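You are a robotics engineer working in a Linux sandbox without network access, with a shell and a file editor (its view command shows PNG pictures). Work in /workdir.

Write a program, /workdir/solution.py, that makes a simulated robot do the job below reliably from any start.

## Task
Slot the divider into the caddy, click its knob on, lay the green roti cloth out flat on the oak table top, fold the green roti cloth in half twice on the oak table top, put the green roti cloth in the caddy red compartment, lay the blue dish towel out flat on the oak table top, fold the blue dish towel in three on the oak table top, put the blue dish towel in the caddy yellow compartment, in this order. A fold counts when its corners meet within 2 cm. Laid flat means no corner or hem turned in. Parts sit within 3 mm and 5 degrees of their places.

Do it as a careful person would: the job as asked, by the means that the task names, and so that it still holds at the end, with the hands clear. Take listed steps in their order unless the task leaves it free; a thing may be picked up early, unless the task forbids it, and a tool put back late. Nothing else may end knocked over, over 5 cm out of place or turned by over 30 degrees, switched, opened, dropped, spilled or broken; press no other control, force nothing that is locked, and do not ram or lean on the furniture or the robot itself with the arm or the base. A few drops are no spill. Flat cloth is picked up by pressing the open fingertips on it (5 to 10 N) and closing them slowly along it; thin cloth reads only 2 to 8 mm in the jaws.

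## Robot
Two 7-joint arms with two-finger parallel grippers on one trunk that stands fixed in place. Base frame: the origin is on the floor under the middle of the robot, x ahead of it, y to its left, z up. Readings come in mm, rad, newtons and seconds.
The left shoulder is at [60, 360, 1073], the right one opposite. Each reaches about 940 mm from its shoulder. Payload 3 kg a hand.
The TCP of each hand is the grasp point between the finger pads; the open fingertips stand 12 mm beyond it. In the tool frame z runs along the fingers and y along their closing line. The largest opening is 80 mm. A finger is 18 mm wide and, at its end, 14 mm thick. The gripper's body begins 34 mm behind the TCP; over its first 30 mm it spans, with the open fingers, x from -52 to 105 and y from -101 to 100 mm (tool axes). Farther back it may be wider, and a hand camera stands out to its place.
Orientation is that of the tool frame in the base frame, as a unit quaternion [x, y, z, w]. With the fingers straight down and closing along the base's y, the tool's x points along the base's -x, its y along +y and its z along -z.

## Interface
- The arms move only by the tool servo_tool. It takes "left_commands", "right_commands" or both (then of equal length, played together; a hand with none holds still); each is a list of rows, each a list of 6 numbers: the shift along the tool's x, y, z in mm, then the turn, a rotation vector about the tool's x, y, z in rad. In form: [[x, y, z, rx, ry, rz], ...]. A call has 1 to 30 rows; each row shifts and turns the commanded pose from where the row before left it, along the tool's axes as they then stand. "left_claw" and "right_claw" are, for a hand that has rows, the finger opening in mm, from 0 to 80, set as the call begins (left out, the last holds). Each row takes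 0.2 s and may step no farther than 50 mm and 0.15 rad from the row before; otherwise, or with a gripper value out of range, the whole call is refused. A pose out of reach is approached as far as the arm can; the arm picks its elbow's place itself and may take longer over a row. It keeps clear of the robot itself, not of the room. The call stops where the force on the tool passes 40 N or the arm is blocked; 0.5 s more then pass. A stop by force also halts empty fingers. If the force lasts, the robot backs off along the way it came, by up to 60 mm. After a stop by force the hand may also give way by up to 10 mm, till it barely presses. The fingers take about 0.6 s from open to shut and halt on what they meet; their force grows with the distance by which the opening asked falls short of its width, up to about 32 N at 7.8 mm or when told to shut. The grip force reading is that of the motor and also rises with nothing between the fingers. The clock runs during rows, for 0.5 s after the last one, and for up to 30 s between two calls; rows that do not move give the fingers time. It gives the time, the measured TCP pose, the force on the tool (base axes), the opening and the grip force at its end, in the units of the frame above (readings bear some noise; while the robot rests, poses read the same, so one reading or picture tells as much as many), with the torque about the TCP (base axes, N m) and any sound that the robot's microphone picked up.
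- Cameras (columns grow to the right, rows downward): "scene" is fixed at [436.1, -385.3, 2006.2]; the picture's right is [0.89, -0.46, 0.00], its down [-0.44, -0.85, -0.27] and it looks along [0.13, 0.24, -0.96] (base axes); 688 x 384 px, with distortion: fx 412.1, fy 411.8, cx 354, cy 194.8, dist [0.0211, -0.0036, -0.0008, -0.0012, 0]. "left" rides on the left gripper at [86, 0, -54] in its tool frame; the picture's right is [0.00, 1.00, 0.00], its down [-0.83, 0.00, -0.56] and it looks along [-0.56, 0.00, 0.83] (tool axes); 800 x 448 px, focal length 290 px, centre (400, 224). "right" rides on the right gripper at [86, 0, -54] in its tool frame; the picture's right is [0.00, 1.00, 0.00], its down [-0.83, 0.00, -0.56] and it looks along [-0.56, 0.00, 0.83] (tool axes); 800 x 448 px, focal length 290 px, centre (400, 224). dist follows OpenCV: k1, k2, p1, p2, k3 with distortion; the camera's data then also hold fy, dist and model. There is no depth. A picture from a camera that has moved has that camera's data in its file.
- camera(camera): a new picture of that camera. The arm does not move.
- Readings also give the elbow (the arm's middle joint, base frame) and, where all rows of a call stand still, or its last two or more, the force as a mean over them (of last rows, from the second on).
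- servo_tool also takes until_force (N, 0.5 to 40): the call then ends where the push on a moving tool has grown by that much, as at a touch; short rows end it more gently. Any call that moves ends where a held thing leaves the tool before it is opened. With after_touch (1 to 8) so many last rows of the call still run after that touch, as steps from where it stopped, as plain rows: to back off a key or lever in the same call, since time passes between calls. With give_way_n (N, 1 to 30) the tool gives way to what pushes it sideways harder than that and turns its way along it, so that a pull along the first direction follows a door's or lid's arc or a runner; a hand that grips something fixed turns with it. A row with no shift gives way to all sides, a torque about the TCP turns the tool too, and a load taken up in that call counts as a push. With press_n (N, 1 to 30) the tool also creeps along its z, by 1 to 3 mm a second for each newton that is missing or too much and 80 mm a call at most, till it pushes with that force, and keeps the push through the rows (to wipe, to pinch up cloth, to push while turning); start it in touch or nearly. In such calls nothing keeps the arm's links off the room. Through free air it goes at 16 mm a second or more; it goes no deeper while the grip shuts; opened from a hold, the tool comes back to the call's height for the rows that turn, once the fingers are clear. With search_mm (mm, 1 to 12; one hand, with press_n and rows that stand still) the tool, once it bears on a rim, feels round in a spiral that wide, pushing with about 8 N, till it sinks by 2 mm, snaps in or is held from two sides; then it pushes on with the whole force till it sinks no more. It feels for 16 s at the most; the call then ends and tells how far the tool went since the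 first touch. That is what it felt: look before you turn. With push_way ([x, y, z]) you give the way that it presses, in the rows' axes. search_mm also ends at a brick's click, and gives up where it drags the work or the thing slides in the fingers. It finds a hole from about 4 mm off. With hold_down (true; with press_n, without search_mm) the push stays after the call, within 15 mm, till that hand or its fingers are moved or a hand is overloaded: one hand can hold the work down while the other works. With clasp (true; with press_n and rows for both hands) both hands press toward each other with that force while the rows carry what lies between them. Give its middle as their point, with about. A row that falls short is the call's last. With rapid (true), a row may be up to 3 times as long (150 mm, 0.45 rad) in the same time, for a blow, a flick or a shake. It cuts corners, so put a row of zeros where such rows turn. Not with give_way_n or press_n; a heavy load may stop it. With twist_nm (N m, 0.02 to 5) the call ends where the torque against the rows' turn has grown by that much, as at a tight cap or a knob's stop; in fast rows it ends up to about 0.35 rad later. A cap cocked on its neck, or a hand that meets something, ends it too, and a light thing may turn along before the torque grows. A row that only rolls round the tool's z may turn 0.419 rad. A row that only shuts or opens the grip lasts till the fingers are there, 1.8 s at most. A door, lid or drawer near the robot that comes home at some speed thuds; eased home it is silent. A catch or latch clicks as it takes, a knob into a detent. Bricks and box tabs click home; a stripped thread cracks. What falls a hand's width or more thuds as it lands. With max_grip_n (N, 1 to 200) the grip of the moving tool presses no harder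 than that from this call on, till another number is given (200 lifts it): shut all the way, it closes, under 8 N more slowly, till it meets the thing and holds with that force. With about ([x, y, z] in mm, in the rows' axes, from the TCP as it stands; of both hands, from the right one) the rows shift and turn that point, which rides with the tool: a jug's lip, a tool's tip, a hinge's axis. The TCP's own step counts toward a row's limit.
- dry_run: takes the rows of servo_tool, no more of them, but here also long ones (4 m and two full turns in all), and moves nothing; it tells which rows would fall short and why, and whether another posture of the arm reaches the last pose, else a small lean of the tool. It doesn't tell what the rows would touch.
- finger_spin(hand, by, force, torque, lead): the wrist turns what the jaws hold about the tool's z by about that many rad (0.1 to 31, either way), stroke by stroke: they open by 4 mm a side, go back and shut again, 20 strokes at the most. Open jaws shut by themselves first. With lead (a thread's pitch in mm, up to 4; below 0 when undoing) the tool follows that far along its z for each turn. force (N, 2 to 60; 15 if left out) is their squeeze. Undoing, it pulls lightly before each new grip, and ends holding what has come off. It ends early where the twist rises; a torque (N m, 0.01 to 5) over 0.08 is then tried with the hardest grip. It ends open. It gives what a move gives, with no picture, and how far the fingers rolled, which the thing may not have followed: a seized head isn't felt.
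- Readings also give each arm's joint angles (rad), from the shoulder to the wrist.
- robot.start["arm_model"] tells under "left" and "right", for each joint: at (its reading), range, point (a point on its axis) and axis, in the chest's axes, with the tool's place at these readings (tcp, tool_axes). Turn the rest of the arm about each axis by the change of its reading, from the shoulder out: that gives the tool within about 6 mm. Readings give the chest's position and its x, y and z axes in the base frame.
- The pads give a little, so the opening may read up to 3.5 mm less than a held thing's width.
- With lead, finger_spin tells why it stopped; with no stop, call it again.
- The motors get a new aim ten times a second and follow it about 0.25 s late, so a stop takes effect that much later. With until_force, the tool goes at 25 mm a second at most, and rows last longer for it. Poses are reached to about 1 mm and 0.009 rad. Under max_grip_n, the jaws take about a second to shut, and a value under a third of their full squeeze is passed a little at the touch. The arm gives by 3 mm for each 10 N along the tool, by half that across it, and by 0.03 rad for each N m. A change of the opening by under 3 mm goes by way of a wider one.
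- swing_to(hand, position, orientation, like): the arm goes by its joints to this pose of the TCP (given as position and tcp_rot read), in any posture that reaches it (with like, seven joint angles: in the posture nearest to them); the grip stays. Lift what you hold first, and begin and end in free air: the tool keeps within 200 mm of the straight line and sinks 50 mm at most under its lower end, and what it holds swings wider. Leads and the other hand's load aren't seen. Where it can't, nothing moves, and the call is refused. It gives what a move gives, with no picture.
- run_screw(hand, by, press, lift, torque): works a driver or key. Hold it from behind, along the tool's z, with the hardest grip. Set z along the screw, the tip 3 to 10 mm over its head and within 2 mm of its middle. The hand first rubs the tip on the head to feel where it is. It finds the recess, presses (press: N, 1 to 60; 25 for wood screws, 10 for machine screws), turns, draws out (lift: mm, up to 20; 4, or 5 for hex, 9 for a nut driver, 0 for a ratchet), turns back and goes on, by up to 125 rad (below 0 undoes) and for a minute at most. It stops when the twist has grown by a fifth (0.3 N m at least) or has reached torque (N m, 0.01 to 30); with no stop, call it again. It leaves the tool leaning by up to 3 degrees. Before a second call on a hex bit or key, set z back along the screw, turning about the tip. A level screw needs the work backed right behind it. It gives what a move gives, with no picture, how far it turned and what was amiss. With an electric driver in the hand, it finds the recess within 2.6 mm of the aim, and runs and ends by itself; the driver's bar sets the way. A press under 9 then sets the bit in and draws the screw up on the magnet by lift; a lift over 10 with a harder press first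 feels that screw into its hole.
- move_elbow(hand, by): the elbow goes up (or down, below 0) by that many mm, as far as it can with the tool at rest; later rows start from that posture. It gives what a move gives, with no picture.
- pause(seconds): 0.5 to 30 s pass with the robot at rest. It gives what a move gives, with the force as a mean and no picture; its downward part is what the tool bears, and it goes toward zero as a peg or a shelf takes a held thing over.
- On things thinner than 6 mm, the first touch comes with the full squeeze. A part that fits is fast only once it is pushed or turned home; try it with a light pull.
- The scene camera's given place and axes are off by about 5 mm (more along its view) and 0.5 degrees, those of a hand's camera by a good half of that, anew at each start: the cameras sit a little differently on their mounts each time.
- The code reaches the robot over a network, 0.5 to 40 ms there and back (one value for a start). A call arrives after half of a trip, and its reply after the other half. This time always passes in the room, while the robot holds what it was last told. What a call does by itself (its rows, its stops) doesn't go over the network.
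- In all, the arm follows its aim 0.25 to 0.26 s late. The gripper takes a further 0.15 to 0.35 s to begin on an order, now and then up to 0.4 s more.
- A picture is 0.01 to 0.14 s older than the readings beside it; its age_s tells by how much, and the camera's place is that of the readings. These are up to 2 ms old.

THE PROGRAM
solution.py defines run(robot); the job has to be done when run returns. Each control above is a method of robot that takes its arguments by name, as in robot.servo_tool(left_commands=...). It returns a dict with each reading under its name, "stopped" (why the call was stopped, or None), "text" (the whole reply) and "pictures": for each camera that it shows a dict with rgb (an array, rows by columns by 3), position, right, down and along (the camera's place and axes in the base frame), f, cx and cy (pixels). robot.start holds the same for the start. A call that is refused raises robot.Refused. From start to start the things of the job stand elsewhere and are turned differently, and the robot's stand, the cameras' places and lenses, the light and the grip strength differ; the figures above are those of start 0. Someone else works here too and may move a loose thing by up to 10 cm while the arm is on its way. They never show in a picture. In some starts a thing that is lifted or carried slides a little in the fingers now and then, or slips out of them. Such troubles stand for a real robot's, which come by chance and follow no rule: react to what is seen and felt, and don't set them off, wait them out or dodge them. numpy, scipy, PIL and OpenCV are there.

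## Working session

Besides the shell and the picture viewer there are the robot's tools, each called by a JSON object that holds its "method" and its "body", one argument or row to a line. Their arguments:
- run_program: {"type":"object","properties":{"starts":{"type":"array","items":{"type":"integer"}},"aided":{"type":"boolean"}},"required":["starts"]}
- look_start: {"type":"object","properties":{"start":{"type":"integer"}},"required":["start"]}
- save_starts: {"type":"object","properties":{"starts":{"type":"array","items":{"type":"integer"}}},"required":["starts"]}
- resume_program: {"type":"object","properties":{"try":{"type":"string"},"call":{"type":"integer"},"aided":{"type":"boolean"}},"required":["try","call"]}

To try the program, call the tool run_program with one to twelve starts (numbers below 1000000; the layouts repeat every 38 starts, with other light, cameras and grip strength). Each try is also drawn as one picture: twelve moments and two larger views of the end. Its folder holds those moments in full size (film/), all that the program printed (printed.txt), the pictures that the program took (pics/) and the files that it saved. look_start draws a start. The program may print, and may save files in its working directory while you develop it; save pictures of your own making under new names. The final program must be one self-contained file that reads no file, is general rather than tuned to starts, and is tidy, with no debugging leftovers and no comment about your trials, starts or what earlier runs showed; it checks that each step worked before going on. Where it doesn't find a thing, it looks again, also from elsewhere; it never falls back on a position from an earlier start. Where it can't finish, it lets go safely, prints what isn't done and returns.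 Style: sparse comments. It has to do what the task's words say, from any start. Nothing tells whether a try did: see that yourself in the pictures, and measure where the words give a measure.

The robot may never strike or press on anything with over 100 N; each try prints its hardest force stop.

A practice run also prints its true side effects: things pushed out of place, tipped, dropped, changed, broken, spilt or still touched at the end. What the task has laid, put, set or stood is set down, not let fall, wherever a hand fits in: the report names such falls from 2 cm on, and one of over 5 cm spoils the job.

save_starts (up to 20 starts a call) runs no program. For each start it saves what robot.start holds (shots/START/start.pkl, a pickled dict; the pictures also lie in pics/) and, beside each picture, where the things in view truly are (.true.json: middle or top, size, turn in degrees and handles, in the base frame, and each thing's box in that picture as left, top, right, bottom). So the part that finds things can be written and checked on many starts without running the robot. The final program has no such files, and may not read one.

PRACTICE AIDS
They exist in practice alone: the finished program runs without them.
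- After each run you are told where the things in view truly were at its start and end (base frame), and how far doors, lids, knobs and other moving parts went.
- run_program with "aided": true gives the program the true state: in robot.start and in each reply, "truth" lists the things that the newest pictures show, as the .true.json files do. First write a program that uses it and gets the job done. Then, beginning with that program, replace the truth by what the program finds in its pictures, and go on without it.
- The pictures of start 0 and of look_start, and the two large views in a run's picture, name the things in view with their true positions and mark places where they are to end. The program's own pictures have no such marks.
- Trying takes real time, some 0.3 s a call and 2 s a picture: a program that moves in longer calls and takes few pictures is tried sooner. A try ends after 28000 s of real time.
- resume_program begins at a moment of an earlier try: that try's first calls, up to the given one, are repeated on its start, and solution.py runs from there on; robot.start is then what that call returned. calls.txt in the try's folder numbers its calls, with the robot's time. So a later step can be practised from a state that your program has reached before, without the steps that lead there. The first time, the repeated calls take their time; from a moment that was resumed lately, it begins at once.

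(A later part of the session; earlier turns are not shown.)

```bash
cd /workdir && cat dev/p4_fold.py dev/p5_main.py
```

```text
class Folder(Linen):
    """Folding a flat cloth, and putting it into its compartment."""
    done = 0

    def lift(self, plans, opening):
        """Pinch at the two points of the first plan whose stops are in reach; gives the stops and how the hands stand."""
        a = self.arms
        for ends, route in plans:
            orders = sorted((ends, ends[::-1]), key=lambda e: abs(wrap(heading(e[0] - e[1]) - 1.4)))
            for (left, right), splay in itertools.product(orders, (0, 0.12, 0.22)):
                centre, angle, span = (left + right) / 2, wrap(heading(left - right) - 1.5) + 1.5, norm(left - right)
                stops = -0.45 < angle < 3.4 and route(centre, angle)
                if not stops:
                    continue
                grips, stops = self.duo(centre, angle, span, 0, 0, splay / 2), [(centre, angle, 0, 0)] + stops
                if a.can(self.duo(centre, angle, span, 110, 0, splay / 2), grips, *self.sweep(span, stops, splay)):
                    log('lift', centre, angle * 57.3, span, splay)  #dbg
                    if not self.pinch({h: (p[:2], R) for h, (p, R) in grips.items()}, opening):
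                        raise Trouble('the pinch missed')
                    print('w', a.width('left'), a.width('right'), end=' ')  #dbg
                    wide_spy(self, 'pinch')  #dbg
                    return stops, span, splay
        raise Trouble('it is out of reach')

    def measure(self, size, under, over, height):
        """The corners of the folded cloth, whose sides tell by how much its plies miss each other."""
        s = self.survey(height)
        q, dents = s.quad()
        print('[', *np.int32(sides_of(q)), 'd%d' % dents.max(), ']', end=' ')  #dbg
        draw(s, 'fold')  #dbg
        closeups(self, q, size)  #dbg
        excess = np.sort(sides_of(q)) - np.repeat(size, 2)
        if dents.max() > 20 or excess.min() < -under or excess.max() > over:
            if TRIES == 1: print('BAD', end=' '); return q  #dbg
            raise Trouble('the corners do not meet')
        return q

    def free_corner(self, h, hem, out, side):
        """The corner of the half that has been laid down, and by how much its edges are out of true."""
        fence = np.array([hem + x * out + y * side for x, y in ((-90, 0), (100, 0), (100, 230), (-90, 230))])
        s = Sheet(self.arms.look(h), self.colour, hem - 260, hem + 260, TOP + 2, fence)
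        if not s.area:
            return hem + 145 * side, math.inf
        draw(s, 'free' + h[0], [hem + 145 * side])  #dbg
        q, dents = s.quad()
        k = np.argmax(q @ (side - out))
        skew = unit(q[k - 1] - q[k]) @ unit(q[(k + 1) % 4] - q[k])
        return q[k], max(dents.max(), 55 * abs(skew)) + 20 * (not s.whole)

    def halve(self, q):
        """Hang the cloth up by a hem, lay its lower half down, turn back and lay the held corners on the free ones."""
        a, size, bearing, inset, opening = self.arms, SIZE[self.colour][0], 0.2, 14, 40
        out, tab = perp(way(bearing)), inset + opening / 2
        hang, fold = size - tab, size / 2 - tab

        def back(hem, angle):
            arc = (-0.04, 1.05, 0), (0.29, 0.88, 0), (0.61, 0.58, 0.1), (0.83, 0.36, 0.25), (1, 0.22, 0.5)
            return [(hem + (size / 2 - 2 - x * fold) * perp(way(angle)), angle, z * fold, -tilt) for x, z, tilt in arc]

        def route(drag, centre, angle):
            inward = unit(q.mean(0) - centre)
            if perp(way(angle)) @ inward < 0:
                return None
            up = [(centre + x * inward, angle, z, 0) for x, z in ((20, 70), (110, hang + 45))]
            down = (-53 - drag, 45), (-53 - drag, 14), (72 - drag, -14), (72, -30), (177, -119)
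            return up + [(hem + x * out, bearing, hang + z, 0) for x, z in down] + back(hem, bearing)
        hem = vec(max(575, self.edge + 165), np.clip(self.border + 90, 50, 100))
        plans = [(crease(q, k - 1, 1 - inset / size, 22), partial(route, drag)) for drag in (100, 60, 20) for k in (1, 0, 3, 2)]
        stops, span, splay = self.lift(plans, opening)
        a.move(*self.sweep(span, stops[:4], splay), step=32)
        for again in range(5):
            if again:
                a.move(*self.sweep(span, [stops[7], (hem + 60 * out, *stops[3][1:]), stops[3]], splay))
                a.move(*[self.duo(stops[3][0] + d * out, bearing, span, hang + 45, 0, splay) for d in (110, 0, 110, 0, 0, 0)], step=140, rapid=True)
            a.hold(HANDS, 4)
            a.move(*self.sweep(span, stops[3:8], splay), step=32)
            (left, flaw), (right, other) = (self.free_corner(h, hem, out, SIDE[h] * way(bearing)) for h in HANDS)
            off = (np.array([left, right]) - hem) @ out
            print('(%.0f %.0f L%d o%d,%d s%d)' % (flaw, other, norm(left - right), *off, ((left + right) / 2 - hem) @ way(bearing)), end=' ')  #dbg
            if max(flaw, other) < 6 + again and abs(norm(left - right) - size) < 7 + again and abs(off).max() < 22:
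                break
        else:
          if TRIES > 1:  #dbg
            raise Trouble('its lower half would not lie straight')
        a.move(*self.sweep(span, stops[7:8] + back((left + right) / 2, heading(left - right)), splay), step=24)
        say(a, 'laid')  #dbg
        a.hold(HANDS, 2, claw=56)
        self.last = (left + right) / 2 + out * size / 4
        self.out = out  #dbg
        return self.measure((144, 290), 18, 18, 370)

    def quarter(self, q):
        """Lift the halved cloth by its middle line and lay it down dragging; gives the corners and the side to lift it by."""
        opening = 76
        hang, end = (SIZE[self.colour][0] - opening) / 2, vec(max(480, self.edge + 75), self.border + 70)
        down = (205, hang + 45), (205, hang + 14), (90, hang - 12), (15, 30), (0, 14)
        route = lambda centre, angle: [(centre, angle, hang + 45, 0)] + [(end + (x, 0), math.pi / 2, z, 0) for x, z in down]
        stops, span, splay = self.lift([(crease(q, int(sides_of(q)[1] > sides_of(q)[0]), 0.5, 15), route)], opening)
        self.arms.move(*self.sweep(span, stops[:3], splay), step=26)
        self.arms.hold(HANDS, 3)
        spy(self, 'hang')  #dbg
        self.arms.move(*self.sweep(span, stops[2:], splay), step=26)
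        self.arms.hold(HANDS, 3, claw=66)
        self.last = end + (40, 0)
        self.out = vec(-1, 0)  #dbg
        q = self.measure(PACKET['green'], 18, 18, 280)
        return q, [np.argmin((q + np.roll(q, -1, 0))[:, 0])]

    def in_three(self, q):
        """The crease two thirds along is carried over to the hem; gives the corners and the sides to lift it by."""
        side = 0 if norm(q[1] - q[0]) > norm(q[2] - q[1]) else 1
        hem = (q[side] + q[side - 1]) / 2

        def arc(c, angle):
            ahead, r = unit(hem - c), norm(hem - c) / 2 - 23
            return [(c + ahead * r * (1 - math.cos(t)), angle, (r + 12) * math.sin(t) ** 0.9, 0)
                    for t in np.linspace(0, math.pi, 11)[1:-1]] + [(c + ahead * 2 * r, angle, 14, 0)]
        stops, span, splay = self.lift([(crease(q, side, 2 / 3, 18), arc)], 50)
        self.arms.move(*self.sweep(span, stops, splay), step=26)
        self.arms.hold(HANDS, 3, claw=66)
        self.last = hem + 85 * unit(q.mean(0) - hem)
        q = self.measure(PACKET['blue'], 18, 20, 360)
        return q, np.argsort(sides_of(q))[:2]

    def bay(self, x=0.0, y=0.0):
        return self.bench.inside(x, np.mean(BAY[self.colour]) + y, 0)[:2]

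    def look_into_bay(self):
        view = self.look_down('right', self.bay(0, -25), 300, 1.57)
        if not self.bench.refit(view):
            self.bench.find_caddy()
            view = self.look_down('right', self.bay(0, -25), 300, 1.57)
            self.bench.refit(view)
        return view

    def stowing(self, q, side, inset, opening, h, sense, facing, back, tilt):
        """The grip, and the poses that bring the hanging packet over its compartment and lay it in there."""
        a = self.arms
        p, ahead = (q[side] + q[(side + 1) % 4]) / 2, sense * self.bench.caddy[1][:2, 0]
        inward = perp(unit(q[(side + 1) % 4] - q[side]))
        g, hang = p + inset * inward, PACKET[self.colour][1] - inset - opening / 2
        yaw = heading(sense * ahead) + facing * math.pi / 2
        lifted = lambda t, height: a.stretched(h, over(g + t * hang * inward, height), tool(yaw + heading(-inward) - heading(ahead)))
        inside = lambda x, height, lean: a.stretched(h, over(self.bay(sense * x), height), tool(yaw, lean, heading(ahead)))
        end = min(HALF[0] - WALL - 14 - inset - opening / 2, 90)
        start = max(-back, end - hang - 115)
        if start < WALL - HALF[0]:
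            glide = [(start, hang + 50, -0.3), (start, hang + 6, -0.3), (-120, hang + 2, -0.25), (-65, 0.85 * hang, -0.1), (-22, 0.6 * hang, 0)]
        else:
            glide = [(start, hang + 70, -0.3), (start, hang + 20, -0.3), (max(start + 15, end - hang + 15), hang - 8, -0.2)]
        carry = [lifted(0.3, 0.6 * hang + 20 * self.on_floor(g)), lifted(0.6, hang + 130), inside(start, hang + 130, -0.3)]
        finish = [(end - 20, 46, tilt / 2), (end, 30, tilt)] if tilt else [(end - 10, 52, 0), (end + 18, 40, 0), (end, 10, 0), (end + opening / 2, 10, 0)]
        return lifted(0, 9 * self.on_floor(g)), carry, [inside(*stop) for stop in glide + finish]

    def stow(self, q, sides):
        """Pinch all plies at one side of the packet and lay it into its compartment, dragging; gives the way it went."""
        a = self.arms
        inset, opening = (20, 60) if self.colour == 'green' else (46, 70)
        hands = HANDS[::-1] if self.colour == 'blue' else ['right']
        backs, tilts = ((185, 120, 95), (0, 0.4, 0.2)) if self.colour == 'blue' else ((120, 95, 60), (0.4, 0.2))
        for back, tilt, h, sense, facing, side in itertools.product(backs, tilts, hands, (1, -1), (1, -1), sides):
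            grip, carry, down = self.stowing(q, side, inset, opening, h, sense, facing, back, tilt)
            poses = [grip] + carry + down
            if any(abs(a.roll(h, p, R)) > 2.7 or a.spare(h, p, R) < 0 for p, R in poses):
                continue
            low = [pose for pair in zip(down, down[1:]) for pose in a.line(h, *pair, 25)] + [grip]
            if min(self.bench.room(p + HAND @ R.T, hollow=True) for p, R in low) < 3:
                log('no room', back, tilt, h, sense, facing, side)  #dbg
                continue
            a.move(a.rise(), {OTHER[h]: ASIDE[OTHER[h]], h: PARK[h]})
            if a.can({h: (grip[0] + 110 * UP, grip[1])}, *[{h: pose} for pose in poses]):
                break
            log('cannot', back, tilt, h, sense, facing, side)  #dbg
        else:
            raise Trouble('its compartment is out of reach')
        print('stow', back, tilt, h[0], sense, facing, side, end=' ')  #dbg
        self.peek = 1  #dbg
        if not self.pinch({h: (grip[0][:2], grip[1])}, opening):
            raise Trouble('the pinch missed')
        self.peek = 0  #dbg
        a.move(*[{h: pose} for pose in carry], step=28)
        a.hold([h], 3)
        a.move(*[{h: pose} for pose in (down if tilt else down[:-2])], step=22)
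        if tilt:
            a.hold([h], 3, claw=56)
        else:
            a.feel({h: (down[-2][0] - 6 * UP, down[-2][1])}, 3)
            a.hold([h], 3, press_n=5)
            say(a, 'down')  #dbg
            peep(a, h)  #dbg
            a.play(a.route([a.shifted([h], down[-1][0] - down[-2][0])], 12), claw=opening, press_n=5)
            say(a, 'spread')  #dbg
            peep(a, h)  #dbg
        self.last = self.bay()
        a.move(a.shifted([h], 110 * UP))
        a.move({'left': PARK['left'], 'right': PARK['right']} if h == 'right' else {'left': PARK['left']})
        return sense * self.bench.caddy[1][:2, 0]

    def stowed(self):
        """The corners of the packet in its compartment, and whether it lies as it was folded."""
        view = self.look_into_bay()
        fence = np.array([self.bench.inside(x * (HALF[0] - WALL - 2), y, 0)[:2] for x, y in zip((-1, 1, 1, -1), np.repeat(BAY[self.colour] + vec(2, -2), 2))])
        s = Sheet(view, self.colour, np.maximum(self.bay() - 300, self.table - TABLE + 10), self.bay() + 300, TOP + FLOOR + 4, fence)
        if not s.area:
            raise Trouble('it is not in its compartment')
        q, dents = s.quad()
        print('[', *np.int32(sides_of(q)), 'd%d' % dents.max(), ']', end=' ')  #dbg
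        draw(s, 'stowed')  #dbg
        excess = np.sort(sides_of(q)) - np.repeat(PACKET[self.colour], 2)
        if dents.max() > 40 or excess.max() > 28:
            raise Trouble('it came unfolded')
        return q, dents.max() < 14 and excess.min() > -20

    def put_in(self, q, sides):
        """Stow the packet; if its trailing end got tucked in, lift it by the other and lay it again."""
        self.look_into_bay()
        for _ in range(1):
            ahead = self.stow(q, sides)
            q, neat = self.stowed()
            if neat:
                return
            sides = [np.argmax((q + np.roll(q, -1, 0)) @ ahead)]
        raise Trouble('it would not lie neatly')

    def put_away(self, heap):
        """Lay flat, fold and stow; whatever goes wrong on the way, start over."""
        for attempt in range(TRIES):
            self.done = 0
            flat = self.flatten(heap or attempt > 0)
            try:
                self.done = 1
                packet = self.quarter(self.halve(flat)) if self.colour == 'green' else self.in_three(flat)
                self.done = 2
                self.put_in(*packet)
                self.done = 3
                print('t%d' % self.arms.read['clock'])  #dbg
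                return
            except Trouble as e:
                print('REDO', e, 't%d' % self.arms.read['clock'])  #dbg
                self.recover()
                if TRIES == 1: return  #dbg
                if attempt == TRIES - 1:
                    raise


STEPS = ('slot the divider', 'click the knob on',
         'lay the roti cloth flat', 'fold the roti cloth', 'put the roti cloth into the red compartment',
         'lay the towel flat', 'fold the towel', 'put the towel into the yellow compartment')


def withdraw(arms):
    """Set down whatever is held, and take the hands up and away."""
    for h in HANDS:
        if GENTLY + 0.2 < arms.width(h) < 30:
            arms.play(arms.route([{h: (over(arms.aim[h][0], 12), arms.aim[h][1])}], 10), until_force=4)
            arms.hold([h], 3, claw=50)
    arms.play(arms.route([arms.rise(200)]))


def run(robot):
    arms = Arms(robot)
    bench, cloths, fitted = Bench(arms), [], 0
    try:
        bench.survey()
        for fit in (bench.slot_divider, bench.click_knob):
            fit()
            fitted += 1
        print('rigid t%d' % arms.read['clock'], end=' ')  #dbg
        roti, towel = cloths = Folder(bench, 'green'), Folder(bench, 'blue')
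        roti.trawl_across(roti.survey())
        towel.set_aside()
        roti.put_away(heap=False)
        towel.put_away(heap=True)
    except (Trouble, robot.Refused) as reason:
        print(f'Not done ({reason}):', '; '.join(STEPS[fitted + sum(cloth.done for cloth in cloths):]))
    withdraw(arms)
```

```bash
cd /workdir && cat dev/p3_cloth.py
```

```text
SIZE = {'green': (290.0, 290.0), 'blue': (253.0, 382.0)}
PACKET = {'green': (145.0, 145.0), 'blue': (127.0, 253.0)}
BAY = {'green': (WALL - HALF[1], SLOT - BOARD[1]), 'blue': (SLOT + BOARD[1], HALF[1] - WALL)}
INNER, OUTER = 385.0, 785.0
ASIDE = {'left': (vec(500, 540, 980), tool(-0.9)), 'right': (vec(330, -760, 980), tool(-0.3))}
GENTLY = 1.0
LIFTS, TRIES = 30, 5
LIFTS, TRIES = 10, 1  #dbg


def sides_of(q):
    return np.linalg.norm(q - np.roll(q, -1, 0), axis=1)


def crease(q, side, share, inset):
    """Two points on the line that cuts this side of a quadrangle, and the opposite one, at that share."""
    q = np.roll(q, -side, 0)
    a, b = q[0] + share * (q[1] - q[0]), q[3] + share * (q[2] - q[3])
    inset = min(inset, (norm(b - a) - 116) / 2)
    return [a + inset * unit(b - a), b - inset * unit(b - a)]


def splay_for(angle, span):
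    """How far two hands lean apart so that one arm clears the other."""
    return 0.17 * np.clip((abs(math.cos(angle)) - 0.35) / 0.3, 0, 1) * (span < 310)


def over(xy, height):
    return at(xy, TOP + TIP + height)


class Frame:
    """A place on the table for a cloth: u runs away from the robot, v to the left."""

    def __init__(self, centre, angle):
        self.centre, self.u = np.array(centre, float), way(angle)
        self.v = perp(self.u)

    def point(self, along, across):
        return self.centre + along * self.u + across * self.v


class Linen:
    """Finding a cloth and laying it out flat."""

    def __init__(self, bench, colour):
        self.bench, self.arms, self.table, self.colour = bench, bench.arms, bench.table, colour
        self.edge, self.border = self.table[0] - TABLE[0] + 10, self.table[1] - 10
        if bench.holder:
            end = bench.holder[0] + 110 * lengthways(bench.holder)
            self.border = max(self.border, end[1] + 35 if end[0] < 830 else -math.inf)
        self.last = self.table + vec(-60, 290)
        self.trail = vec(0, 0)
        self.margin = 38

    def recover(self):
        """Set down whatever is held, and bring both arms back to their plain posture."""
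        a = self.arms
        held = [h for h in HANDS if GENTLY + 0.2 < a.width(h) < 15]
        if held:
            drop = min(a.aim[h][0][2] for h in held) - TOP - 35
            a.play(a.route([a.shifted(held, -UP * max(drop - 75, 0))], 30))
            a.feel(a.shifted(held, -UP * np.clip(drop, 1, 75)), 5)
        a.hold(HANDS, 2, claw=60)
        a.play(a.route([a.rise()]))
        for h in HANDS:
            a.untwist(h, *PARK[h])

    def look_down(self, h, xy, height, yaw=0.0):
        a = self.arms
        a.move(a.rise(), {h: a.nearer(h, *eye(at(xy - 15 * way(yaw), TOP + height), tool(yaw, -0.35))), OTHER[h]: PARK[OTHER[h]]}, claw=80)
        a.relax()
        return a.look(h)

    def survey(self, height=430):
        """The cloth's outline from above, from elsewhere if it is not wholly in sight."""
        xy, seen = self.last, []
        elsewhere = [self.table + p for p in ((-150, 300), (-150, -300), (100, 250), (100, -300))]
        while len(seen) < 3:
            view = self.look_down('left' if xy[1] > self.table[1] - 80 else 'right', xy, height + 40 * len(seen))
            lo, hi = np.maximum(self.table - TABLE + 10, xy - 420), np.minimum(self.table + TABLE - 10, xy + 420)
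            s = Sheet(view, self.colour, lo, hi, TOP + 2)
            if s.area:
                seen.append(s)
                xy = s.middle
                if s.whole:
                    break
            elif elsewhere:
                xy = elsewhere.pop(0)
            else:
                raise Trouble('it is not in sight')
        self.last = s.middle
        return s

    def pinch(self, grips, opening):
        """Press the open fingertips on the cloth and close them; True if each hand has some of it."""
        a = self.arms
        above = lambda height: {h: (over(p, height), R) for h, (p, R) in grips.items()}
        a.move(a.rise(), above(110), above(60), claw=opening)
        if getattr(self, 'peek', 0): [a.look(h) for h in grips]  #dbg
        a.move(above(40), above(24))
        a.feel(above(5), 5)
        for _ in range(3):
            a.hold(grips, 4, press_n=7)
            if all(a.force(h)[2] > 4 for h in grips):
                break
        say(a, 'press')  #dbg
        for _ in range(2):
            if a.hold(grips, 3 + (opening > 60), claw=GENTLY, press_n=7):
                break
        say(a, 'pinch')  #dbg
        log('widths', opening, [a.width(h) for h in grips])  #dbg
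        if getattr(self, 'peek', 0): [a.look(h) for h in grips]; print([a.width(h) for h in grips], end=' ')  #dbg
        if all(GENTLY + 0.2 < a.width(h) < 26 for h in grips):
            return True
        print('MISS', end=' ')  #dbg
        a.hold(grips, 4, claw=opening, press_n=3)
        return False

    def usable(self, h, p, R, opening=40):
        a, q = self.arms, over(p, 3)
        fingers = [vec(x, side * (opening / 2 + y), TIP) for x in (-9, 9) for y in (0, 14) for side in (-1, 1)] + [vec(0, y, TIP) for y in (-10, 0, 10)]
        return (a.spare(h, q, R) > 2 and a.radius(h, q) > 340 and abs(a.roll(h, q, R)) < 2.75 and p[0] > self.edge + 8
                and self.bench.room(q + np.vstack([HAND, fingers]) @ R.T + self.on_floor(p) * 6 * UP, hollow=True) > 1)

    def on_floor(self, p):
        caddy = self.bench.caddy
        return (abs((at(p, 0) - caddy[0]) @ caddy[1])[:2] < HALF).all()

    def grip(self, h, p, yaw, splay=0.0):
        """A pose for a pinch at p, leaning about the closing line if reach or the caddy call for it."""
        for lean in (splay, 0, -0.15, 0.15, -0.3, 0.3, -0.45):
            if self.usable(h, p, tool(yaw, lean)):
                return p, tool(yaw, lean)

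    def pair(self, points, ways):
        """Share two grips out between the hands; each camera looks along its way."""
        for hands in (HANDS, HANDS[::-1]):
            gap = (points[0] - points[1]) * SIDE[hands[0]]
            if gap[1] > -40 and norm(gap) > 130 + 60 * unit(gap)[0] ** 2:
                grips = {h: self.grip(h, p, heading(d), splay_for(heading(gap), norm(gap))) for h, p, d in zip(hands, points, ways)}
                if all(grips.values()):
                    return grips

    def options(self, s, inset):
        """Ways to lift the cloth by two points: score, grips, the way into the cloth, its length that way, kind."""
        n, (short, long) = len(s.rim), SIZE[s.colour]
        edge = lambda k: s.rim[k % n] + inset * s.inward[k % n]
        margin = lambda span: int(np.clip(span / 2 - 95, 17, self.margin))
        sides = lambda k, m: (long, short) if s.lengthwise[(k + np.arange(m)) % n].mean() > 0.5 else (short, long)
        for k0, m in s.hems:
            i, j = (k0 + margin(m)) % n, (k0 + m - margin(m)) % n
            grips = self.pair([edge(i), edge(j)], [s.along[(i + 5) % n], -s.along[j - 5]])
            if grips:
                body, (full, hang) = perp(unit(s.rim[j] - s.rim[i])), sides(k0, m)
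                share = min(m / full, 1.0)
                score = 230 + 370 * share + 150 * share * (s.square_at(k0) + s.square_at(k0 + m)) - 50 * body @ self.trail
                yield score, grips, body, hang, 'hem'
        for c in s.corners:
            for d in s.corners:
                u, gap = unit(d.point - c.point), norm(d.point - c.point)
                if c.square * d.square > 0.07 and c.ways[1] @ u > 0.8 and d.ways[0] @ u < -0.8:
                    full, hang = sides(c.k, (d.k - c.k) % n)
                    grips = -60 < gap - full < 15 and self.pair([edge(c.k + margin(gap)), edge(d.k - margin(gap))], [c.ways[1], d.ways[0]])
                    if grips:
                        yield 330 + 500 * math.sqrt(c.square * d.square) - 50 * perp(u) @ self.trail, grips, perp(u), hang, 'hem'
        for k0, m in s.hems:
            for end, d in ((k0, 1), (k0 + m, -1)):
                k = (end + d * min(m - 14, 110)) % n
                for c in s.corners:
                    p, q = edge(k), c.point + (inset + 8) * c.inward
                    reach = norm(c.point - s.rim[end % n])
                    grips = norm(q - p) > 200 and self.pair([p, q], [s.along[k] * np.sign(s.along[k] @ (q - p)), c.inward])
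                    if grips:
                        body = perp(unit(q - p)) * np.sign(perp(q - p) @ s.inward[k])
                        yield 170 * s.square_at(end) + 100 * c.square + min(m, 124) + 0.5 * reach, grips, body, 0.45 * (short + long), 'skew'

    def place(self, length, width):
        """Where a cloth of this size lies best within reach of both hands."""
        def room(f):
            gaps = [f.point(-length / 2, -width / 2)[0] - self.edge - 5]
            for h in HANDS:
                for end in (-1, 1):
                    r = self.arms.radius(h, f.point(end * (length / 2 - 10), SIDE[h] * (width / 2 - 18)))
                    gaps += [r - INNER, OUTER - r]
            return min(gaps + [25]) - 20 * abs(heading(f.u) + 0.1) - abs(f.centre[0] - 590) / 50
        return max((Frame((x, self.border + (width * math.cos(t) + length * math.sin(t)) / 2), -t)
                    for x in range(500, 720, 10) for t in np.arange(0, 0.6, 0.05)), key=room)

    def duo(self, centre, angle, span, height, tilt=0.0, splay=0.0):
        """Both hands on a line, the left one toward angle, their fingers tilted about it."""
        splay = max(splay, splay_for(angle, span))
        turned = lambda h, t: turn(at(way(angle), 0), t) @ tool(angle + math.pi * (h == 'left'), splay)
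        return {h: self.arms.stretched(h, over(centre + SIDE[h] * span / 2 * way(angle), height), turned(h, t), 0.3)
                for h, t in zip(HANDS, np.broadcast_to(tilt, 2))}

    def sweep(self, span, stops, splay=0.0):
        """Poses for both hands through stops of centre, angle, height and tilt."""
        poses = []
        for now, stop in zip(stops, stops[1:]):
            n = int(abs(stop[1] - now[1]) / 0.13) + 1
            for t in np.arange(1, n + 1) / n:
                centre, angle, height, tilt = (x + (y - x) * t for x, y in zip(now, stop))
                poses.append(self.duo(centre, angle, span, height, tilt, splay))
        return poses

    def abreast(self, f, along, span, height, tilt=0.0):
        return self.duo(f.point(along, 0), heading(f.v), span, height, tilt, 0.15 * (span < 170))

    def within(self, f, along, span, height):
        a = self.arms
        while abs(along) > 5 and any(a.spare(h, p, R) < 5 or a.radius(h, p) < INNER - 25 - height / 5 for h, (p, R) in self.abreast(f, along, span, height).items()):
            along -= 5 * np.sign(along)
        return along

    def spread(self, grips, body, length, misses):
        """Lift by two grips, pull taut, shake and lay down dragging, the same side up; None if out of reach."""
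        a = self.arms
        gap = grips['left'][0] - grips['right'][0]
        span, hang, angle = norm(gap) - 10, length - 30, wrap(heading(gap) - 1.5) + 1.5
        ahead, top = -1 if perp(gap) @ body < 0 else 1, hang + 45
        f = self.place(length, np.clip(span + 95, 257, SIZE[self.colour][1]))
        middle = self.within(f, -ahead * 60, span + 150, top)
        centre = grips['right'][0] + gap / 2
        above = lambda height: {h: (over(p, height), R) for h, (p, R) in grips.items()}
        lift = [above(70)] + self.sweep(span, [(centre, angle, 70, 0), (centre, angle, 130, 0), (f.point(middle, 0), heading(f.v), top, 0)], 0.15 * (span < 170))
        if not a.can(above(110), above(0), *lift):
            return None
        if not self.pinch(grips, 40 + 8 * misses):
            return False
        a.move(*lift, step=40)
        a.feel(self.abreast(f, middle, span + 150, top), 2.5)
        was = span  #dbg
        span = norm(a.pose('left')[0] - a.pose('right')[0]) - 5
        log('spread', ahead, was, span); log('w', a.width('left'), a.width('right'))  #dbg
        f = self.place(length, np.clip(span + 85, 257, SIZE[self.colour][1]))
        self.last = f.centre
        end = self.within(f, ahead * (length / 2 - 32), span, 0)
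        start = self.within(f, end - ahead * (hang + 100), span, top)
        a.move(self.abreast(f, start, span, top))
        a.move(*[self.abreast(f, start + ahead * d, span, top) for d in (110, 0, 110, 0, 0, 0, 0, 0)], step=140, rapid=True)
        graze = np.clip(abs(end - start) - hang + 35, 30, 120)
        a.move(self.abreast(f, start, span, hang + 14), self.abreast(f, start + ahead * graze, span, hang - 14),
               self.abreast(f, end - ahead * 15, span, 38, -0.2 * ahead), self.abreast(f, end, span, 25, -0.5 * ahead), step=36)
        say(a, 'laid')  #dbg
        a.hold(HANDS, 2, claw=56)
        self.trail = -ahead * f.u
        return True

    def holds(self, s, misses):
        """Single grips on the cloth, the best first: its corners, other tips, then any part of it."""
        tips = s.corners + [Corner(s, k) for k in range(0, len(s.rim), 30) if s.bend[k] > 0.2]
        tips.sort(key=lambda c: -c.square - norm(c.point - s.middle) / 150 - (c in s.corners))
        for c in tips[misses // 2:]:
            yield c.point + (22 + 8 * (misses % 2)) * c.inward, heading(-c.inward)
        depth = ndimage.distance_transform_edt(s.mask)[::14, ::14]
        for k in np.argsort(-depth.ravel())[misses:(depth > 8).sum()]:
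            for yaw in (1.57, 0):
                yield s.lo + 14 * vec(*np.unravel_index(k, depth.shape))[::-1], yaw

    def trawl(self, s, start, end, misses=0):
        """Lift by one point and lay down dragging, that point first; the right hand fetches it from afar."""
        a = self.arms
        for h in HANDS if s.middle[1] > self.table[1] - 60 else ['right']:
            if h == 'right':
                start, end = vec(start[0], self.border - 20), vec(start[0], self.border + 170)
            ahead = heading(end - start)
            for p, yaw in self.holds(s, misses):
                flip = min((0, math.pi), key=lambda flip: max(abs(a.roll(h, at(q, 0), tool(y + flip))) for q, y in ((p, yaw), (start, ahead), (end, ahead))))
                grip = self.grip(h, p, yaw + flip)
                if grip:
                    break
            else:
                continue
            draw(s, 'one', [p])  #dbg
            print('one' + h[0], end=' ')  #dbg
            a.move(a.rise(), {OTHER[h]: PARK['right'] if h == 'left' else ASIDE['left']})
            if not self.pinch({h: grip}, 42):
                return False
            hang = math.hypot(*SIZE[s.colour]) - 40
            pose = lambda xy, height: {h: a.stretched(h, over(xy, height), tool(ahead + flip), 0.35 if height < 100 else 0.6)}
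            lift = [pose((2 * p + s.middle) / 3, 200)] if h == 'left' else [a.rise(), pose(p, hang + 90)]
            a.move(*lift, pose(start, hang + (40 if h == 'left' else 90)), step=40)
            a.hold([h], 2)
            a.move(pose(start, hang), pose(end + 30 * unit(start - end), 22), pose(end, 10), step=40)
            say(a, 'laid')  #dbg
            a.hold([h], 2, claw=50)
            self.trail, self.last = vec(0, 0), (start + end) / 2
            return True
        raise Trouble('it is out of reach')

    def trawl_across(self, s, misses=0):
        x = max(self.edge + 130, 470)
        return self.trawl(s, vec(x, self.border - 60), vec(x, self.border + (330 if self.colour == 'green' else 390)), misses)

    def set_aside(self):
        """Move the cloth to the table's left end if it lies where another is to be worked on."""
        for misses in range(4):
            s = self.survey()
            if not ((s.rim[:, 1] < self.border + 360) & (s.rim[:, 0] < 800)).any():
                return
            y = self.table[1] + TABLE[1] - 100
            self.trawl(s, vec(max(430, self.edge + 50), y), vec(830, y), misses)

    def flatness(self, s):
        """2 if the outline has the cloth's full shape, 1 if it falls short of it by no more than a ripple, else 0."""
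        q, dents = s.quad()
        sides = sides_of(q) if sides_of(q)[0] < sides_of(q)[1] else np.roll(sides_of(q), 1)
        short = np.tile(SIZE[s.colour], 2) - sides
        print('|', s.area // 1000, end=' ')  #dbg
        if s.area > 0.85 * np.prod(SIZE[s.colour]): print('d%d s%d' % (dents.max(), short.max()), end=' ')  #dbg
        log('survey', s.colour, s.area, sides_of(q), dents, s.hems, [(int(c.k), round(c.square, 2)) for c in s.corners])  #dbg
        return int(dents.max() < 9) * (2 if short.max() < 9 else int(short.max() < 17 and (short[:2] + short[2:]).max() < 18))

    def flatten(self, heap):
        """Lift and lay the cloth again and again till all four hems and corners show; gives the corners."""
        full, best, stalls, misses, good = np.prod(SIZE[self.colour]), 0, 0, 0, 0
        for k in range(LIFTS):
            try:
                s = self.survey()
                grade = self.flatness(s)
                good += grade
                if grade and good > 1:
                    draw(s, 'flat')  #dbg
                    return s.quad()[0]
                stalls = 0 if s.area > 1.06 * best else stalls + (not misses)
                best, nearly = max(best, s.area), s.area > 0.82 * full
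                across = lambda body: 200 * abs(body[0]) * (nearly and stalls % 3 == 2)
                options = sorted(self.options(s, 14 + 4 * misses), key=lambda o: across(o[2]) - o[0])
                if heap or not nearly and stalls > 1 or stalls > 6 or misses > 2:
                    options = [o for o in options if o[0] > 650 and heap and s.area > 0.55 * full]
                done = None
                for _, grips, body, length, kind in options[:5]:
                    done = self.spread(grips, body, length, misses)
                    if done is not None:
                        print(kind, end=' ')  #dbg
                        draw(s, kind, [p for p, R in grips.values()])  #dbg
                        break
                else:
                    done, best = self.trawl_across(s, misses), 0
                misses, heap = 0 if done else (misses + 1) % 6, heap and not done
            except Trouble as e:
                print('TROUBLE', e, end=' ')  #dbg
                self.recover()
        s = self.survey()  #dbg
        if self.flatness(s) or s.area > 0.9 * full: draw(s, 'flat'); return s.quad()[0]  #dbg
        raise Trouble('it would not lie flat')
```

```bash
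cd /workdir && cat dev/p2_rigid.py
```

```text
PARK = {'left': (vec(500, 440, 980), tool(-0.9)), 'right': (vec(480, -420, 960), tool(0.9))}
HAND = np.array([[x, y, z] for x in np.linspace(-52, 105, 13) for y in np.linspace(-100, 100, 15) for z in (-34, -64)
                 if abs(x) < 30 or abs(y) < 55])


def hand_shape(opening):
    """Points on the hand's body and on its fingers, in the tool frame."""
    fingers = [(x, side * (opening / 2 + y), z) for x in (-9, 9) for side in (-1, 1) for y, z in ((0, TIP), (14, TIP), (22, -12), (28, -30))]
    return np.vstack([HAND, fingers])


def eye(place, R):
    """The pose that brings the hand's camera to this place."""
    return place - R @ CAMERA_AT, R


def lengthways(pose):
    return pose[1][:, 0] * np.sign(pose[1][1, 0])


class Bench:
    """The table and the caddy on it, and the fitting of the caddy's parts by the right hand."""

    def __init__(self, arms):
        self.arms = arms
        self.holder = self.knob = None
        self.views = []

    def inside(self, x, y, z):
        return self.caddy[0] + self.caddy[1] @ vec(x, y, z)

    def watch(self):
        """Where the left hand sees the slot from the side."""
        return eye(self.inside(0, 440, 185), tool(-math.pi / 2, 0.62))

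    def find_caddy(self):
        a, above = self.arms, vec(440, -330)
        for elsewhere in (vec(600, -250), vec(400, -450), vec(450, -150), vec(600, -450)):
            a.move(a.rise(200), {'right': eye(at(above, TOP + 450), tool(0, -0.3)), 'left': eye(vec(480, 330, TOP + 470), tool(0, -0.35))}, claw=80)
            view = a.look('right')
            rough = spot_caddy(view, TOP)
            pose, share = align([view], CADDY, lambda x: nudged(rough, x[:3], UP * x[3]), vec(20, 20, 8, 0.1)) if rough else (None, 0)
            log('find caddy', share * 100, pose and pose[0])  #dbg
            if share > 0.7:
                self.caddy = at(pose[0], TOP), pose[1]
                return view
            centred = rough and rough[0][:2] - vec(90, 0)
            above = centred if rough and norm(centred - above) > 30 else elsewhere
        raise Trouble('the caddy is not in sight')

    def survey(self):
        """Find the table and the caddy, and learn from the caddy how the hand cameras sit."""
        a = self.arms
        views = {'right': [self.find_caddy()], 'left': [a.look('left')]}
        for stop in ({'right': (self.inside(30, -110, 230), tool(1.57)), 'left': a.stretched('left', self.inside(0, 230, 250), tool(-1.57))},
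                     {'right': (self.inside(60, 0, 240), tool(3.0, -0.15)), 'left': self.watch()}):
            a.move(stop)
            for h in HANDS:
                views[h].append(a.look(h))
        rough = self.caddy

        def place(x):
            for h, mount in zip(HANDS, (x[4:10], x[10:])):
                a.mount[h] = mount
                for view in views[h]:
                    view.remount(mount)
            return nudged(rough, x[:3], UP * x[3])
        spread = np.r_[10, 10, 0.1, 0.01, np.tile(np.repeat([0.6, 0.001], 3), 2)]
        self.caddy, share = align(views['left'][1:] + views['right'], CADDY, place, spread, (16, 10, 6, 4, 2.5))
        log('caddy', self.caddy[0], yaw_of(self.caddy[1] @ DOWN) * 573, share * 100, *[m * np.repeat([1, 57.3], 3) for m in a.mount.values()])  #dbg
        if share < 0.7:
            raise Trouble('the views of the caddy do not agree')
        self.table = spot_table([views[h][0] for h in HANDS], self.caddy)
        self.views = views['right'] + views['left']
        self.knob = self.sighted(KNOB, self.views)

    def refit(self, view):
        """Follow the caddy, which slides easily; False if it is not where it was."""
        pose, share = standing([view], CADDY, self.caddy, reaches=(5, 3, 2.5))
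        log('refit', pose[0] * 10, yaw_of(pose[1] @ DOWN) * 573, share * 100)  #dbg
        if share > 0.45 and (norm(pose[0] - self.caddy[0]) > 1.2 or abs(yaw_of(pose[1] @ self.caddy[1].T @ DOWN)) > 0.008):
            self.caddy = pose
        return share > 0.45

    def side_view(self):
        """The left camera's view of the slot, with the caddy found anew if it has been moved."""
        a = self.arms
        view = a.look('left')
        if not self.refit(view):
            a.move({'left': eye(vec(480, self.caddy[0][1] + 400, TOP + 430), tool(-math.pi / 2, 0))})
            above = a.look('left')
            rough = spot_caddy(above, self.caddy[0][2])
            self.caddy = standing([above], CADDY, rough)[0] if rough else self.caddy
            a.move({'left': self.watch()})
            view = a.look('left')
            if not self.refit(view):
                raise Trouble('the caddy is lost from sight')
        return view

    def sighted(self, shape, views):
        spot, reaches = (spot_knob, (6, 4, 2.5)) if shape is KNOB else (spot_divider, (40, 20, 10, 6, 4, 2.5))
        for view in views:
            fits = [standing([view], shape, pose, reaches=reaches) for pose in spot(view, self.caddy)]
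            fits = [(pose, share) for pose, share in fits if share > 0.8 and (abs(pose[0][:2] - self.table) < TABLE).all()]
            log('sighted', *[(int(100 * s), p[0].round(1).tolist()) for p, s in fits])  #dbg
            if fits:
                return max(fits, key=lambda fit: fit[1])[0]

    def search(self, shape):
        """Look for a thing that stands on the table, from one place after another."""
        a = self.arms
        for place in ((-20, -130, 340), (0, -300, 330), (0, 30, 300), (-200, -50, 400), (-200, -350, 400)):
            a.move(a.rise(), {'right': a.nearer('right', *eye(at(self.table, TOP) + place, tool(0, -0.2))), 'left': PARK['left']}, claw=80)
            pose = self.sighted(shape, [a.look('right')])
            if pose:
                return pose
        raise Trouble('it is not standing anywhere in sight')

    def room(self, P, hollow=False):
        """How far these points stay from the table, the wall behind it and the things on it."""
        boxes = [(self.holder, vec(110, 30, -9)), (self.knob, vec(25, 25, 13))]
        parts = [((0, 0), at(HALF, RIM + 1))]
        if hollow:
            parts = [((side * (HALF[0] - 4), 0), (8, HALF[1], RIM)) for side in (-1, 1)] + [((0, side * (HALF[1] - 4)), (HALF[0], 8, RIM)) for side in (-1, 1)]
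            parts += [((0, SLOT), (HALF[0], 8, FLOOR + 2 * BOARD[2])), ((0, SLOT), (18, 18, ON_PEG + 13))]
        boxes += [((self.inside(*xy, 0), self.caddy[1]), np.array(half)) for xy, half in parts]
        gaps = [P[:, 2] - TOP + 10 * hollow, self.table[0] + TABLE[0] - 5 - P[:, 0]]
        for thing, half in boxes:
            if thing:
                gaps.append((abs((P - thing[0]) @ thing[1]) * vec(1, 1, 0) + (P[:, 2:] - thing[0][2]) * UP - half).max(1))
        return np.min(gaps)

    def easiest(self, ways, opening):
        """Of grips with their costs, the cheapest that is in reach and has room on its way in."""
        best = math.inf, None
        for cost, p, R in sorted(ways, key=lambda w: w[0]):
            cost += max(0, 4 - self.arms.spare('right', p, R))
            if cost < best[0]:
                cost += max(0, 6 - min(self.room(p + (hand_shape(opening) - back * UP) @ R.T) for back in (0, 20, 40))) / 3
                best = min(best, (cost, (p, R)), key=lambda b: b[0])
        return best[1]

    def divider_grip(self, pose):
        along, ways = lengthways(pose), []
        for roll in np.arange(0, 0.7, 0.025):
            for pitch in (0, -0.1, 0.1, -0.2, 0.2):
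                R = turn(along, -roll) @ turn(np.cross(UP, along), pitch) @ tool(heading(along))
                ways += [(5 * roll + abs(pitch) + abs(shift) / 90, pose[0] + shift * along + UP * (BOARD[2] - 10 + 6 * roll), R) for shift in range(-75, 76, 15)]
        return self.easiest(ways, 36)

    def knob_grip(self, pose):
        p = pose[0] + UP * 9.5
        out = heading(p - self.arms.shoulder['right'])
        return self.easiest([(lean + abs(yaw) / 30, p, tool(out + yaw, lean, out)) for yaw in (0, -0.8, 0.8, 1.57, 2.35, math.pi)
                             for lean in (np.arange(0, 0.95, 0.05) if yaw in (0, math.pi) else [0])], 48)

    def take(self, shape, pose, grip, opening, width):
        """Close in on a thing, look again, grip it and ease it up; gives its pose and the hand's, or None."""
        a = self.arms
        for height in (110, 60):
            p, R = grip(pose)
            a.move(a.rise() if height > 100 else {}, {'right': (p - height * R[:, 2], R), 'left': PARK['left']}, claw=80)
            pose, share = standing([a.look('right')], shape, pose, reaches=(14, 8, 5, 3))
            log('close', pose[0] * 10, share * 100)  #dbg
            truth(a, 'near', pose)  #dbg
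            if share < 0.5:
                return None
        p, R = grip(pose)
        a.move({'right': (p - 55 * R[:, 2], R)}, claw=opening)
        a.move({'right': (p - 36 * R[:, 2], R)})
        if a.feel({'right': (p, R)}, 6):
            a.move({'right': (p - 60 * R[:, 2], R)})
            return None
        a.steer('right', (p, R), 6)
        a.hold(['right'], 1, claw=0)
        say(a, 'gripped')  #dbg
        hand = a.pose('right')
        if abs(a.width('right') - width) < 4:
            a.play(a.route([{'right': (p - 28 * R[:, 2], R)}], 10))
            say(a, 'lifted')  #dbg
        if abs(a.width('right') - width) < 4:
            a.move({'right': (at(p - 60 * R[:, 2], TOP + 135), R)}, step=30)
            return pose, hand

    def in_hand(self, shape, local, views, spread):
        """Where the held thing now sits in the right hand's frame."""
        hand = self.arms.pose('right')
        pose, share = edgewise(views, shape, carried(hand, local), hand[1][:, 1], spread, reaches=(16, 10, 6, 4, 2.5))
        found = carried(inverse(hand), pose)
        log('in hand', found[0] * 10, 'moved', (found[0] - local[0]) * 10, Rot.from_matrix(found[1] @ local[1].T).as_rotvec() * 573, share * 100)  #dbg
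        truth(self.arms, 'held', pose)  #dbg
        return found if share > 0.25 else local

    def bringing(self, local, x, y, z, slant=np.eye(3)):
        """The right hand's pose that brings the held thing to this place in the caddy."""
        return carried((self.inside(x, y, z), self.caddy[1] @ slant), inverse(local))

    def let_go(self, opening, lower=False):
        a = self.arms
        if lower and 4 < a.width('right') < 30:
            a.feel({'right': (at(a.aim['right'][0], TOP + 20), a.aim['right'][1])}, 4)
        a.hold(['right'], 1, claw=opening)
        a.move(a.shifted(['right'], UP * 90))

    def sits(self, shape, height):
        """Whether the left camera sees this part level in the middle of the slot, at this height."""
        self.arms.move({'left': self.watch()})
        view = self.side_view()
        home = self.inside(0, SLOT, height), self.caddy[1]
        pose, share = align([view], shape, lambda x: nudged(home, UP * x[0], home[1][:, 1] * x[1]), vec(8, 0.1), (6, 4, 2.5))
        log('sits', (pose[0] - home[0]) * 10, pose[1][2, 0] * 573, share * 100)  #dbg
        truth(self.arms, 'seated', pose)  #dbg
        return share > 0.4 and -6 < pose[0][2] - home[0][2] < 2.5 and abs(pose[1][2, 0]) < (0.15 if shape is KNOB else 0.015)

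    def insert(self, local):
        """Work the near end in between its ribs, draw it up to the wall, then work the far end in."""
        a = self.arms
        sway = np.tile([0, 0.5, 1, 0.5, 0, -0.5, -1, -0.5], 2)

        def to(x, near, far, near_aside=0.0, far_aside=0.0):
            slant = turn(UP, (far_aside - near_aside) / (2 * BOARD[0])) @ turn(vec(0, 1, 0), (near - far) / (2 * BOARD[0]))
            return self.bringing(local, x, SLOT + (near_aside + far_aside) / 2, RIM + BOARD[2] + (near + far) / 2, slant)
        a.play(a.route([{'right': to(0, 55, 55), 'left': self.watch()}]))
        for attempt, bias in enumerate((0, 0, 4, -4, 7, -7)):
            a.play(a.route([{'right': to(0, 20, 20)}]))
            if a.width('right') < 4:
                return False
            local = self.in_hand(DIVIDER, local, [self.side_view()], vec(8, 8, 0.1))
            wide = 2.5 + 0.5 * attempt
            a.play(a.route([{'right': to(2.2, 6, 12)}, {'right': to(2.2, -2, 5)}], 6))
            a.play({'right': [to(2.2, z, 5, y, y) for z, y in zip(np.linspace(-3, -11, 16), wide * sway)]
                    + [to(x, -11, 5) for x in (2.2, 0.5, -1.2)] + [to(-1.2, -11, z) for z in (2, -1)]}, until_force=20)
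            say(a, 'dipped')  #dbg
            a.play(a.route([{'right': to(-1, -12, z, 0, y)} for z, y in zip(np.linspace(-3, -12, 16), bias + (wide + 0.5) * sway)] + [{'right': to(0, -14, -14)}]), until_force=20)
            say(a, 'level')  #dbg
            local = self.in_hand(DIVIDER, local, [self.side_view()], vec(8, 8, 0.1))
            p, R = carried(a.pose('right'), local)
            log('ends', p[2] + vec(-1, 1) * BOARD[0] * R[2, 0] - self.inside(0, 0, RIM + BOARD[2])[2])  #dbg
            if p[2] + BOARD[0] * abs(R[2, 0]) < self.inside(0, 0, RIM + BOARD[2] - 8)[2]:
                bottom = to(0, FLOOR - RIM, FLOOR - RIM)
                for newtons in (6, 10, 15):
                    a.feel({'right': (bottom[0] - 2 * UP, bottom[1])}, newtons, 5)
                    say(a, 'down')  #dbg
                    if a.pose('right')[0][2] < bottom[0][2] + 2.5:
                        return True
            print('RETRY', end=' ')  #dbg
        return False

    def slot_divider(self):
        pose = self.sighted(DIVIDER_ON_OAK, self.views)
        for _ in range(4):
            taken = self.take(DIVIDER_ON_OAK, pose or self.search(DIVIDER_ON_OAK), self.divider_grip, 36, 8)
            if taken:
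                self.holder, (p, R) = taken
                along = lengthways(self.holder)
                upright = turn(along, -math.asin(R[2, 1] * np.sign(np.cross(UP, along) @ R[:, 1]))) @ R
                local = carried(inverse((p, upright)), (self.holder[0], turn(UP, heading(along))))
                self.arms.play(self.arms.route([{'right': self.arms.nearer('right', at(self.arms.aim['right'][0], TOP + 150), upright)}]))
                self.insert((local[0] * vec(1, 0, 1), local[1]))
            self.let_go(36, lower=bool(taken) and self.arms.pose('right')[0][2] > TOP + 60)
            if taken and self.sits(DIVIDER, FLOOR + BOARD[2]):
                return
            print('AGAIN', end=' ')  #dbg
            pose = None
        raise Trouble('it would not go in')

    def push_on(self, local):
        """Bring the knob over the peg and push till it clicks."""
        a = self.arms
        for dx, dy in ((0, 0), (0, 0), (2, 0), (-2, 0), (0, 2), (0, -2)):
            to = lambda z: self.bringing(local, dx, SLOT + dy, ON_PEG + z)
            a.play(a.route([{'right': to(30), 'left': self.watch()}]))
            if a.width('right') < 18:
                return False
            local = self.in_hand(KNOB, local, [self.side_view(), a.look('right')], vec(2, 2, 0.02))
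            a.play(a.route([{'right': to(16)}], 6))
            for newtons in (6, 14):
                a.steer('right', to(-3), newtons)
                say(a, 'push')  #dbg
                if 'snap' in a.read['text']:
                    return True
                if a.pose('right')[0][2] > to(6)[0][2]:
                    break
            print('RETRY', end=' ')  #dbg
        return False

    def click_knob(self):
        pose, self.knob = self.knob, None
        for _ in range(4):
            taken = self.take(KNOB, pose or self.search(KNOB), self.knob_grip, 48, 24.5)
            clicked = False
            if taken:
                pose, hand = taken
                local = carried(inverse(hand), (pose[0], turn(UP, wrap(yaw_of(hand[1]), math.pi))))
                clicked = self.push_on((local[0] * vec(1, 0, 1), local[1]))
            self.let_go(50, lower=bool(taken) and not clicked)
            if taken and self.sits(KNOB, ON_PEG) or clicked:
                return
            print('AGAIN', end=' ')  #dbg
            pose = None
        raise Trouble('it would not click on')
```

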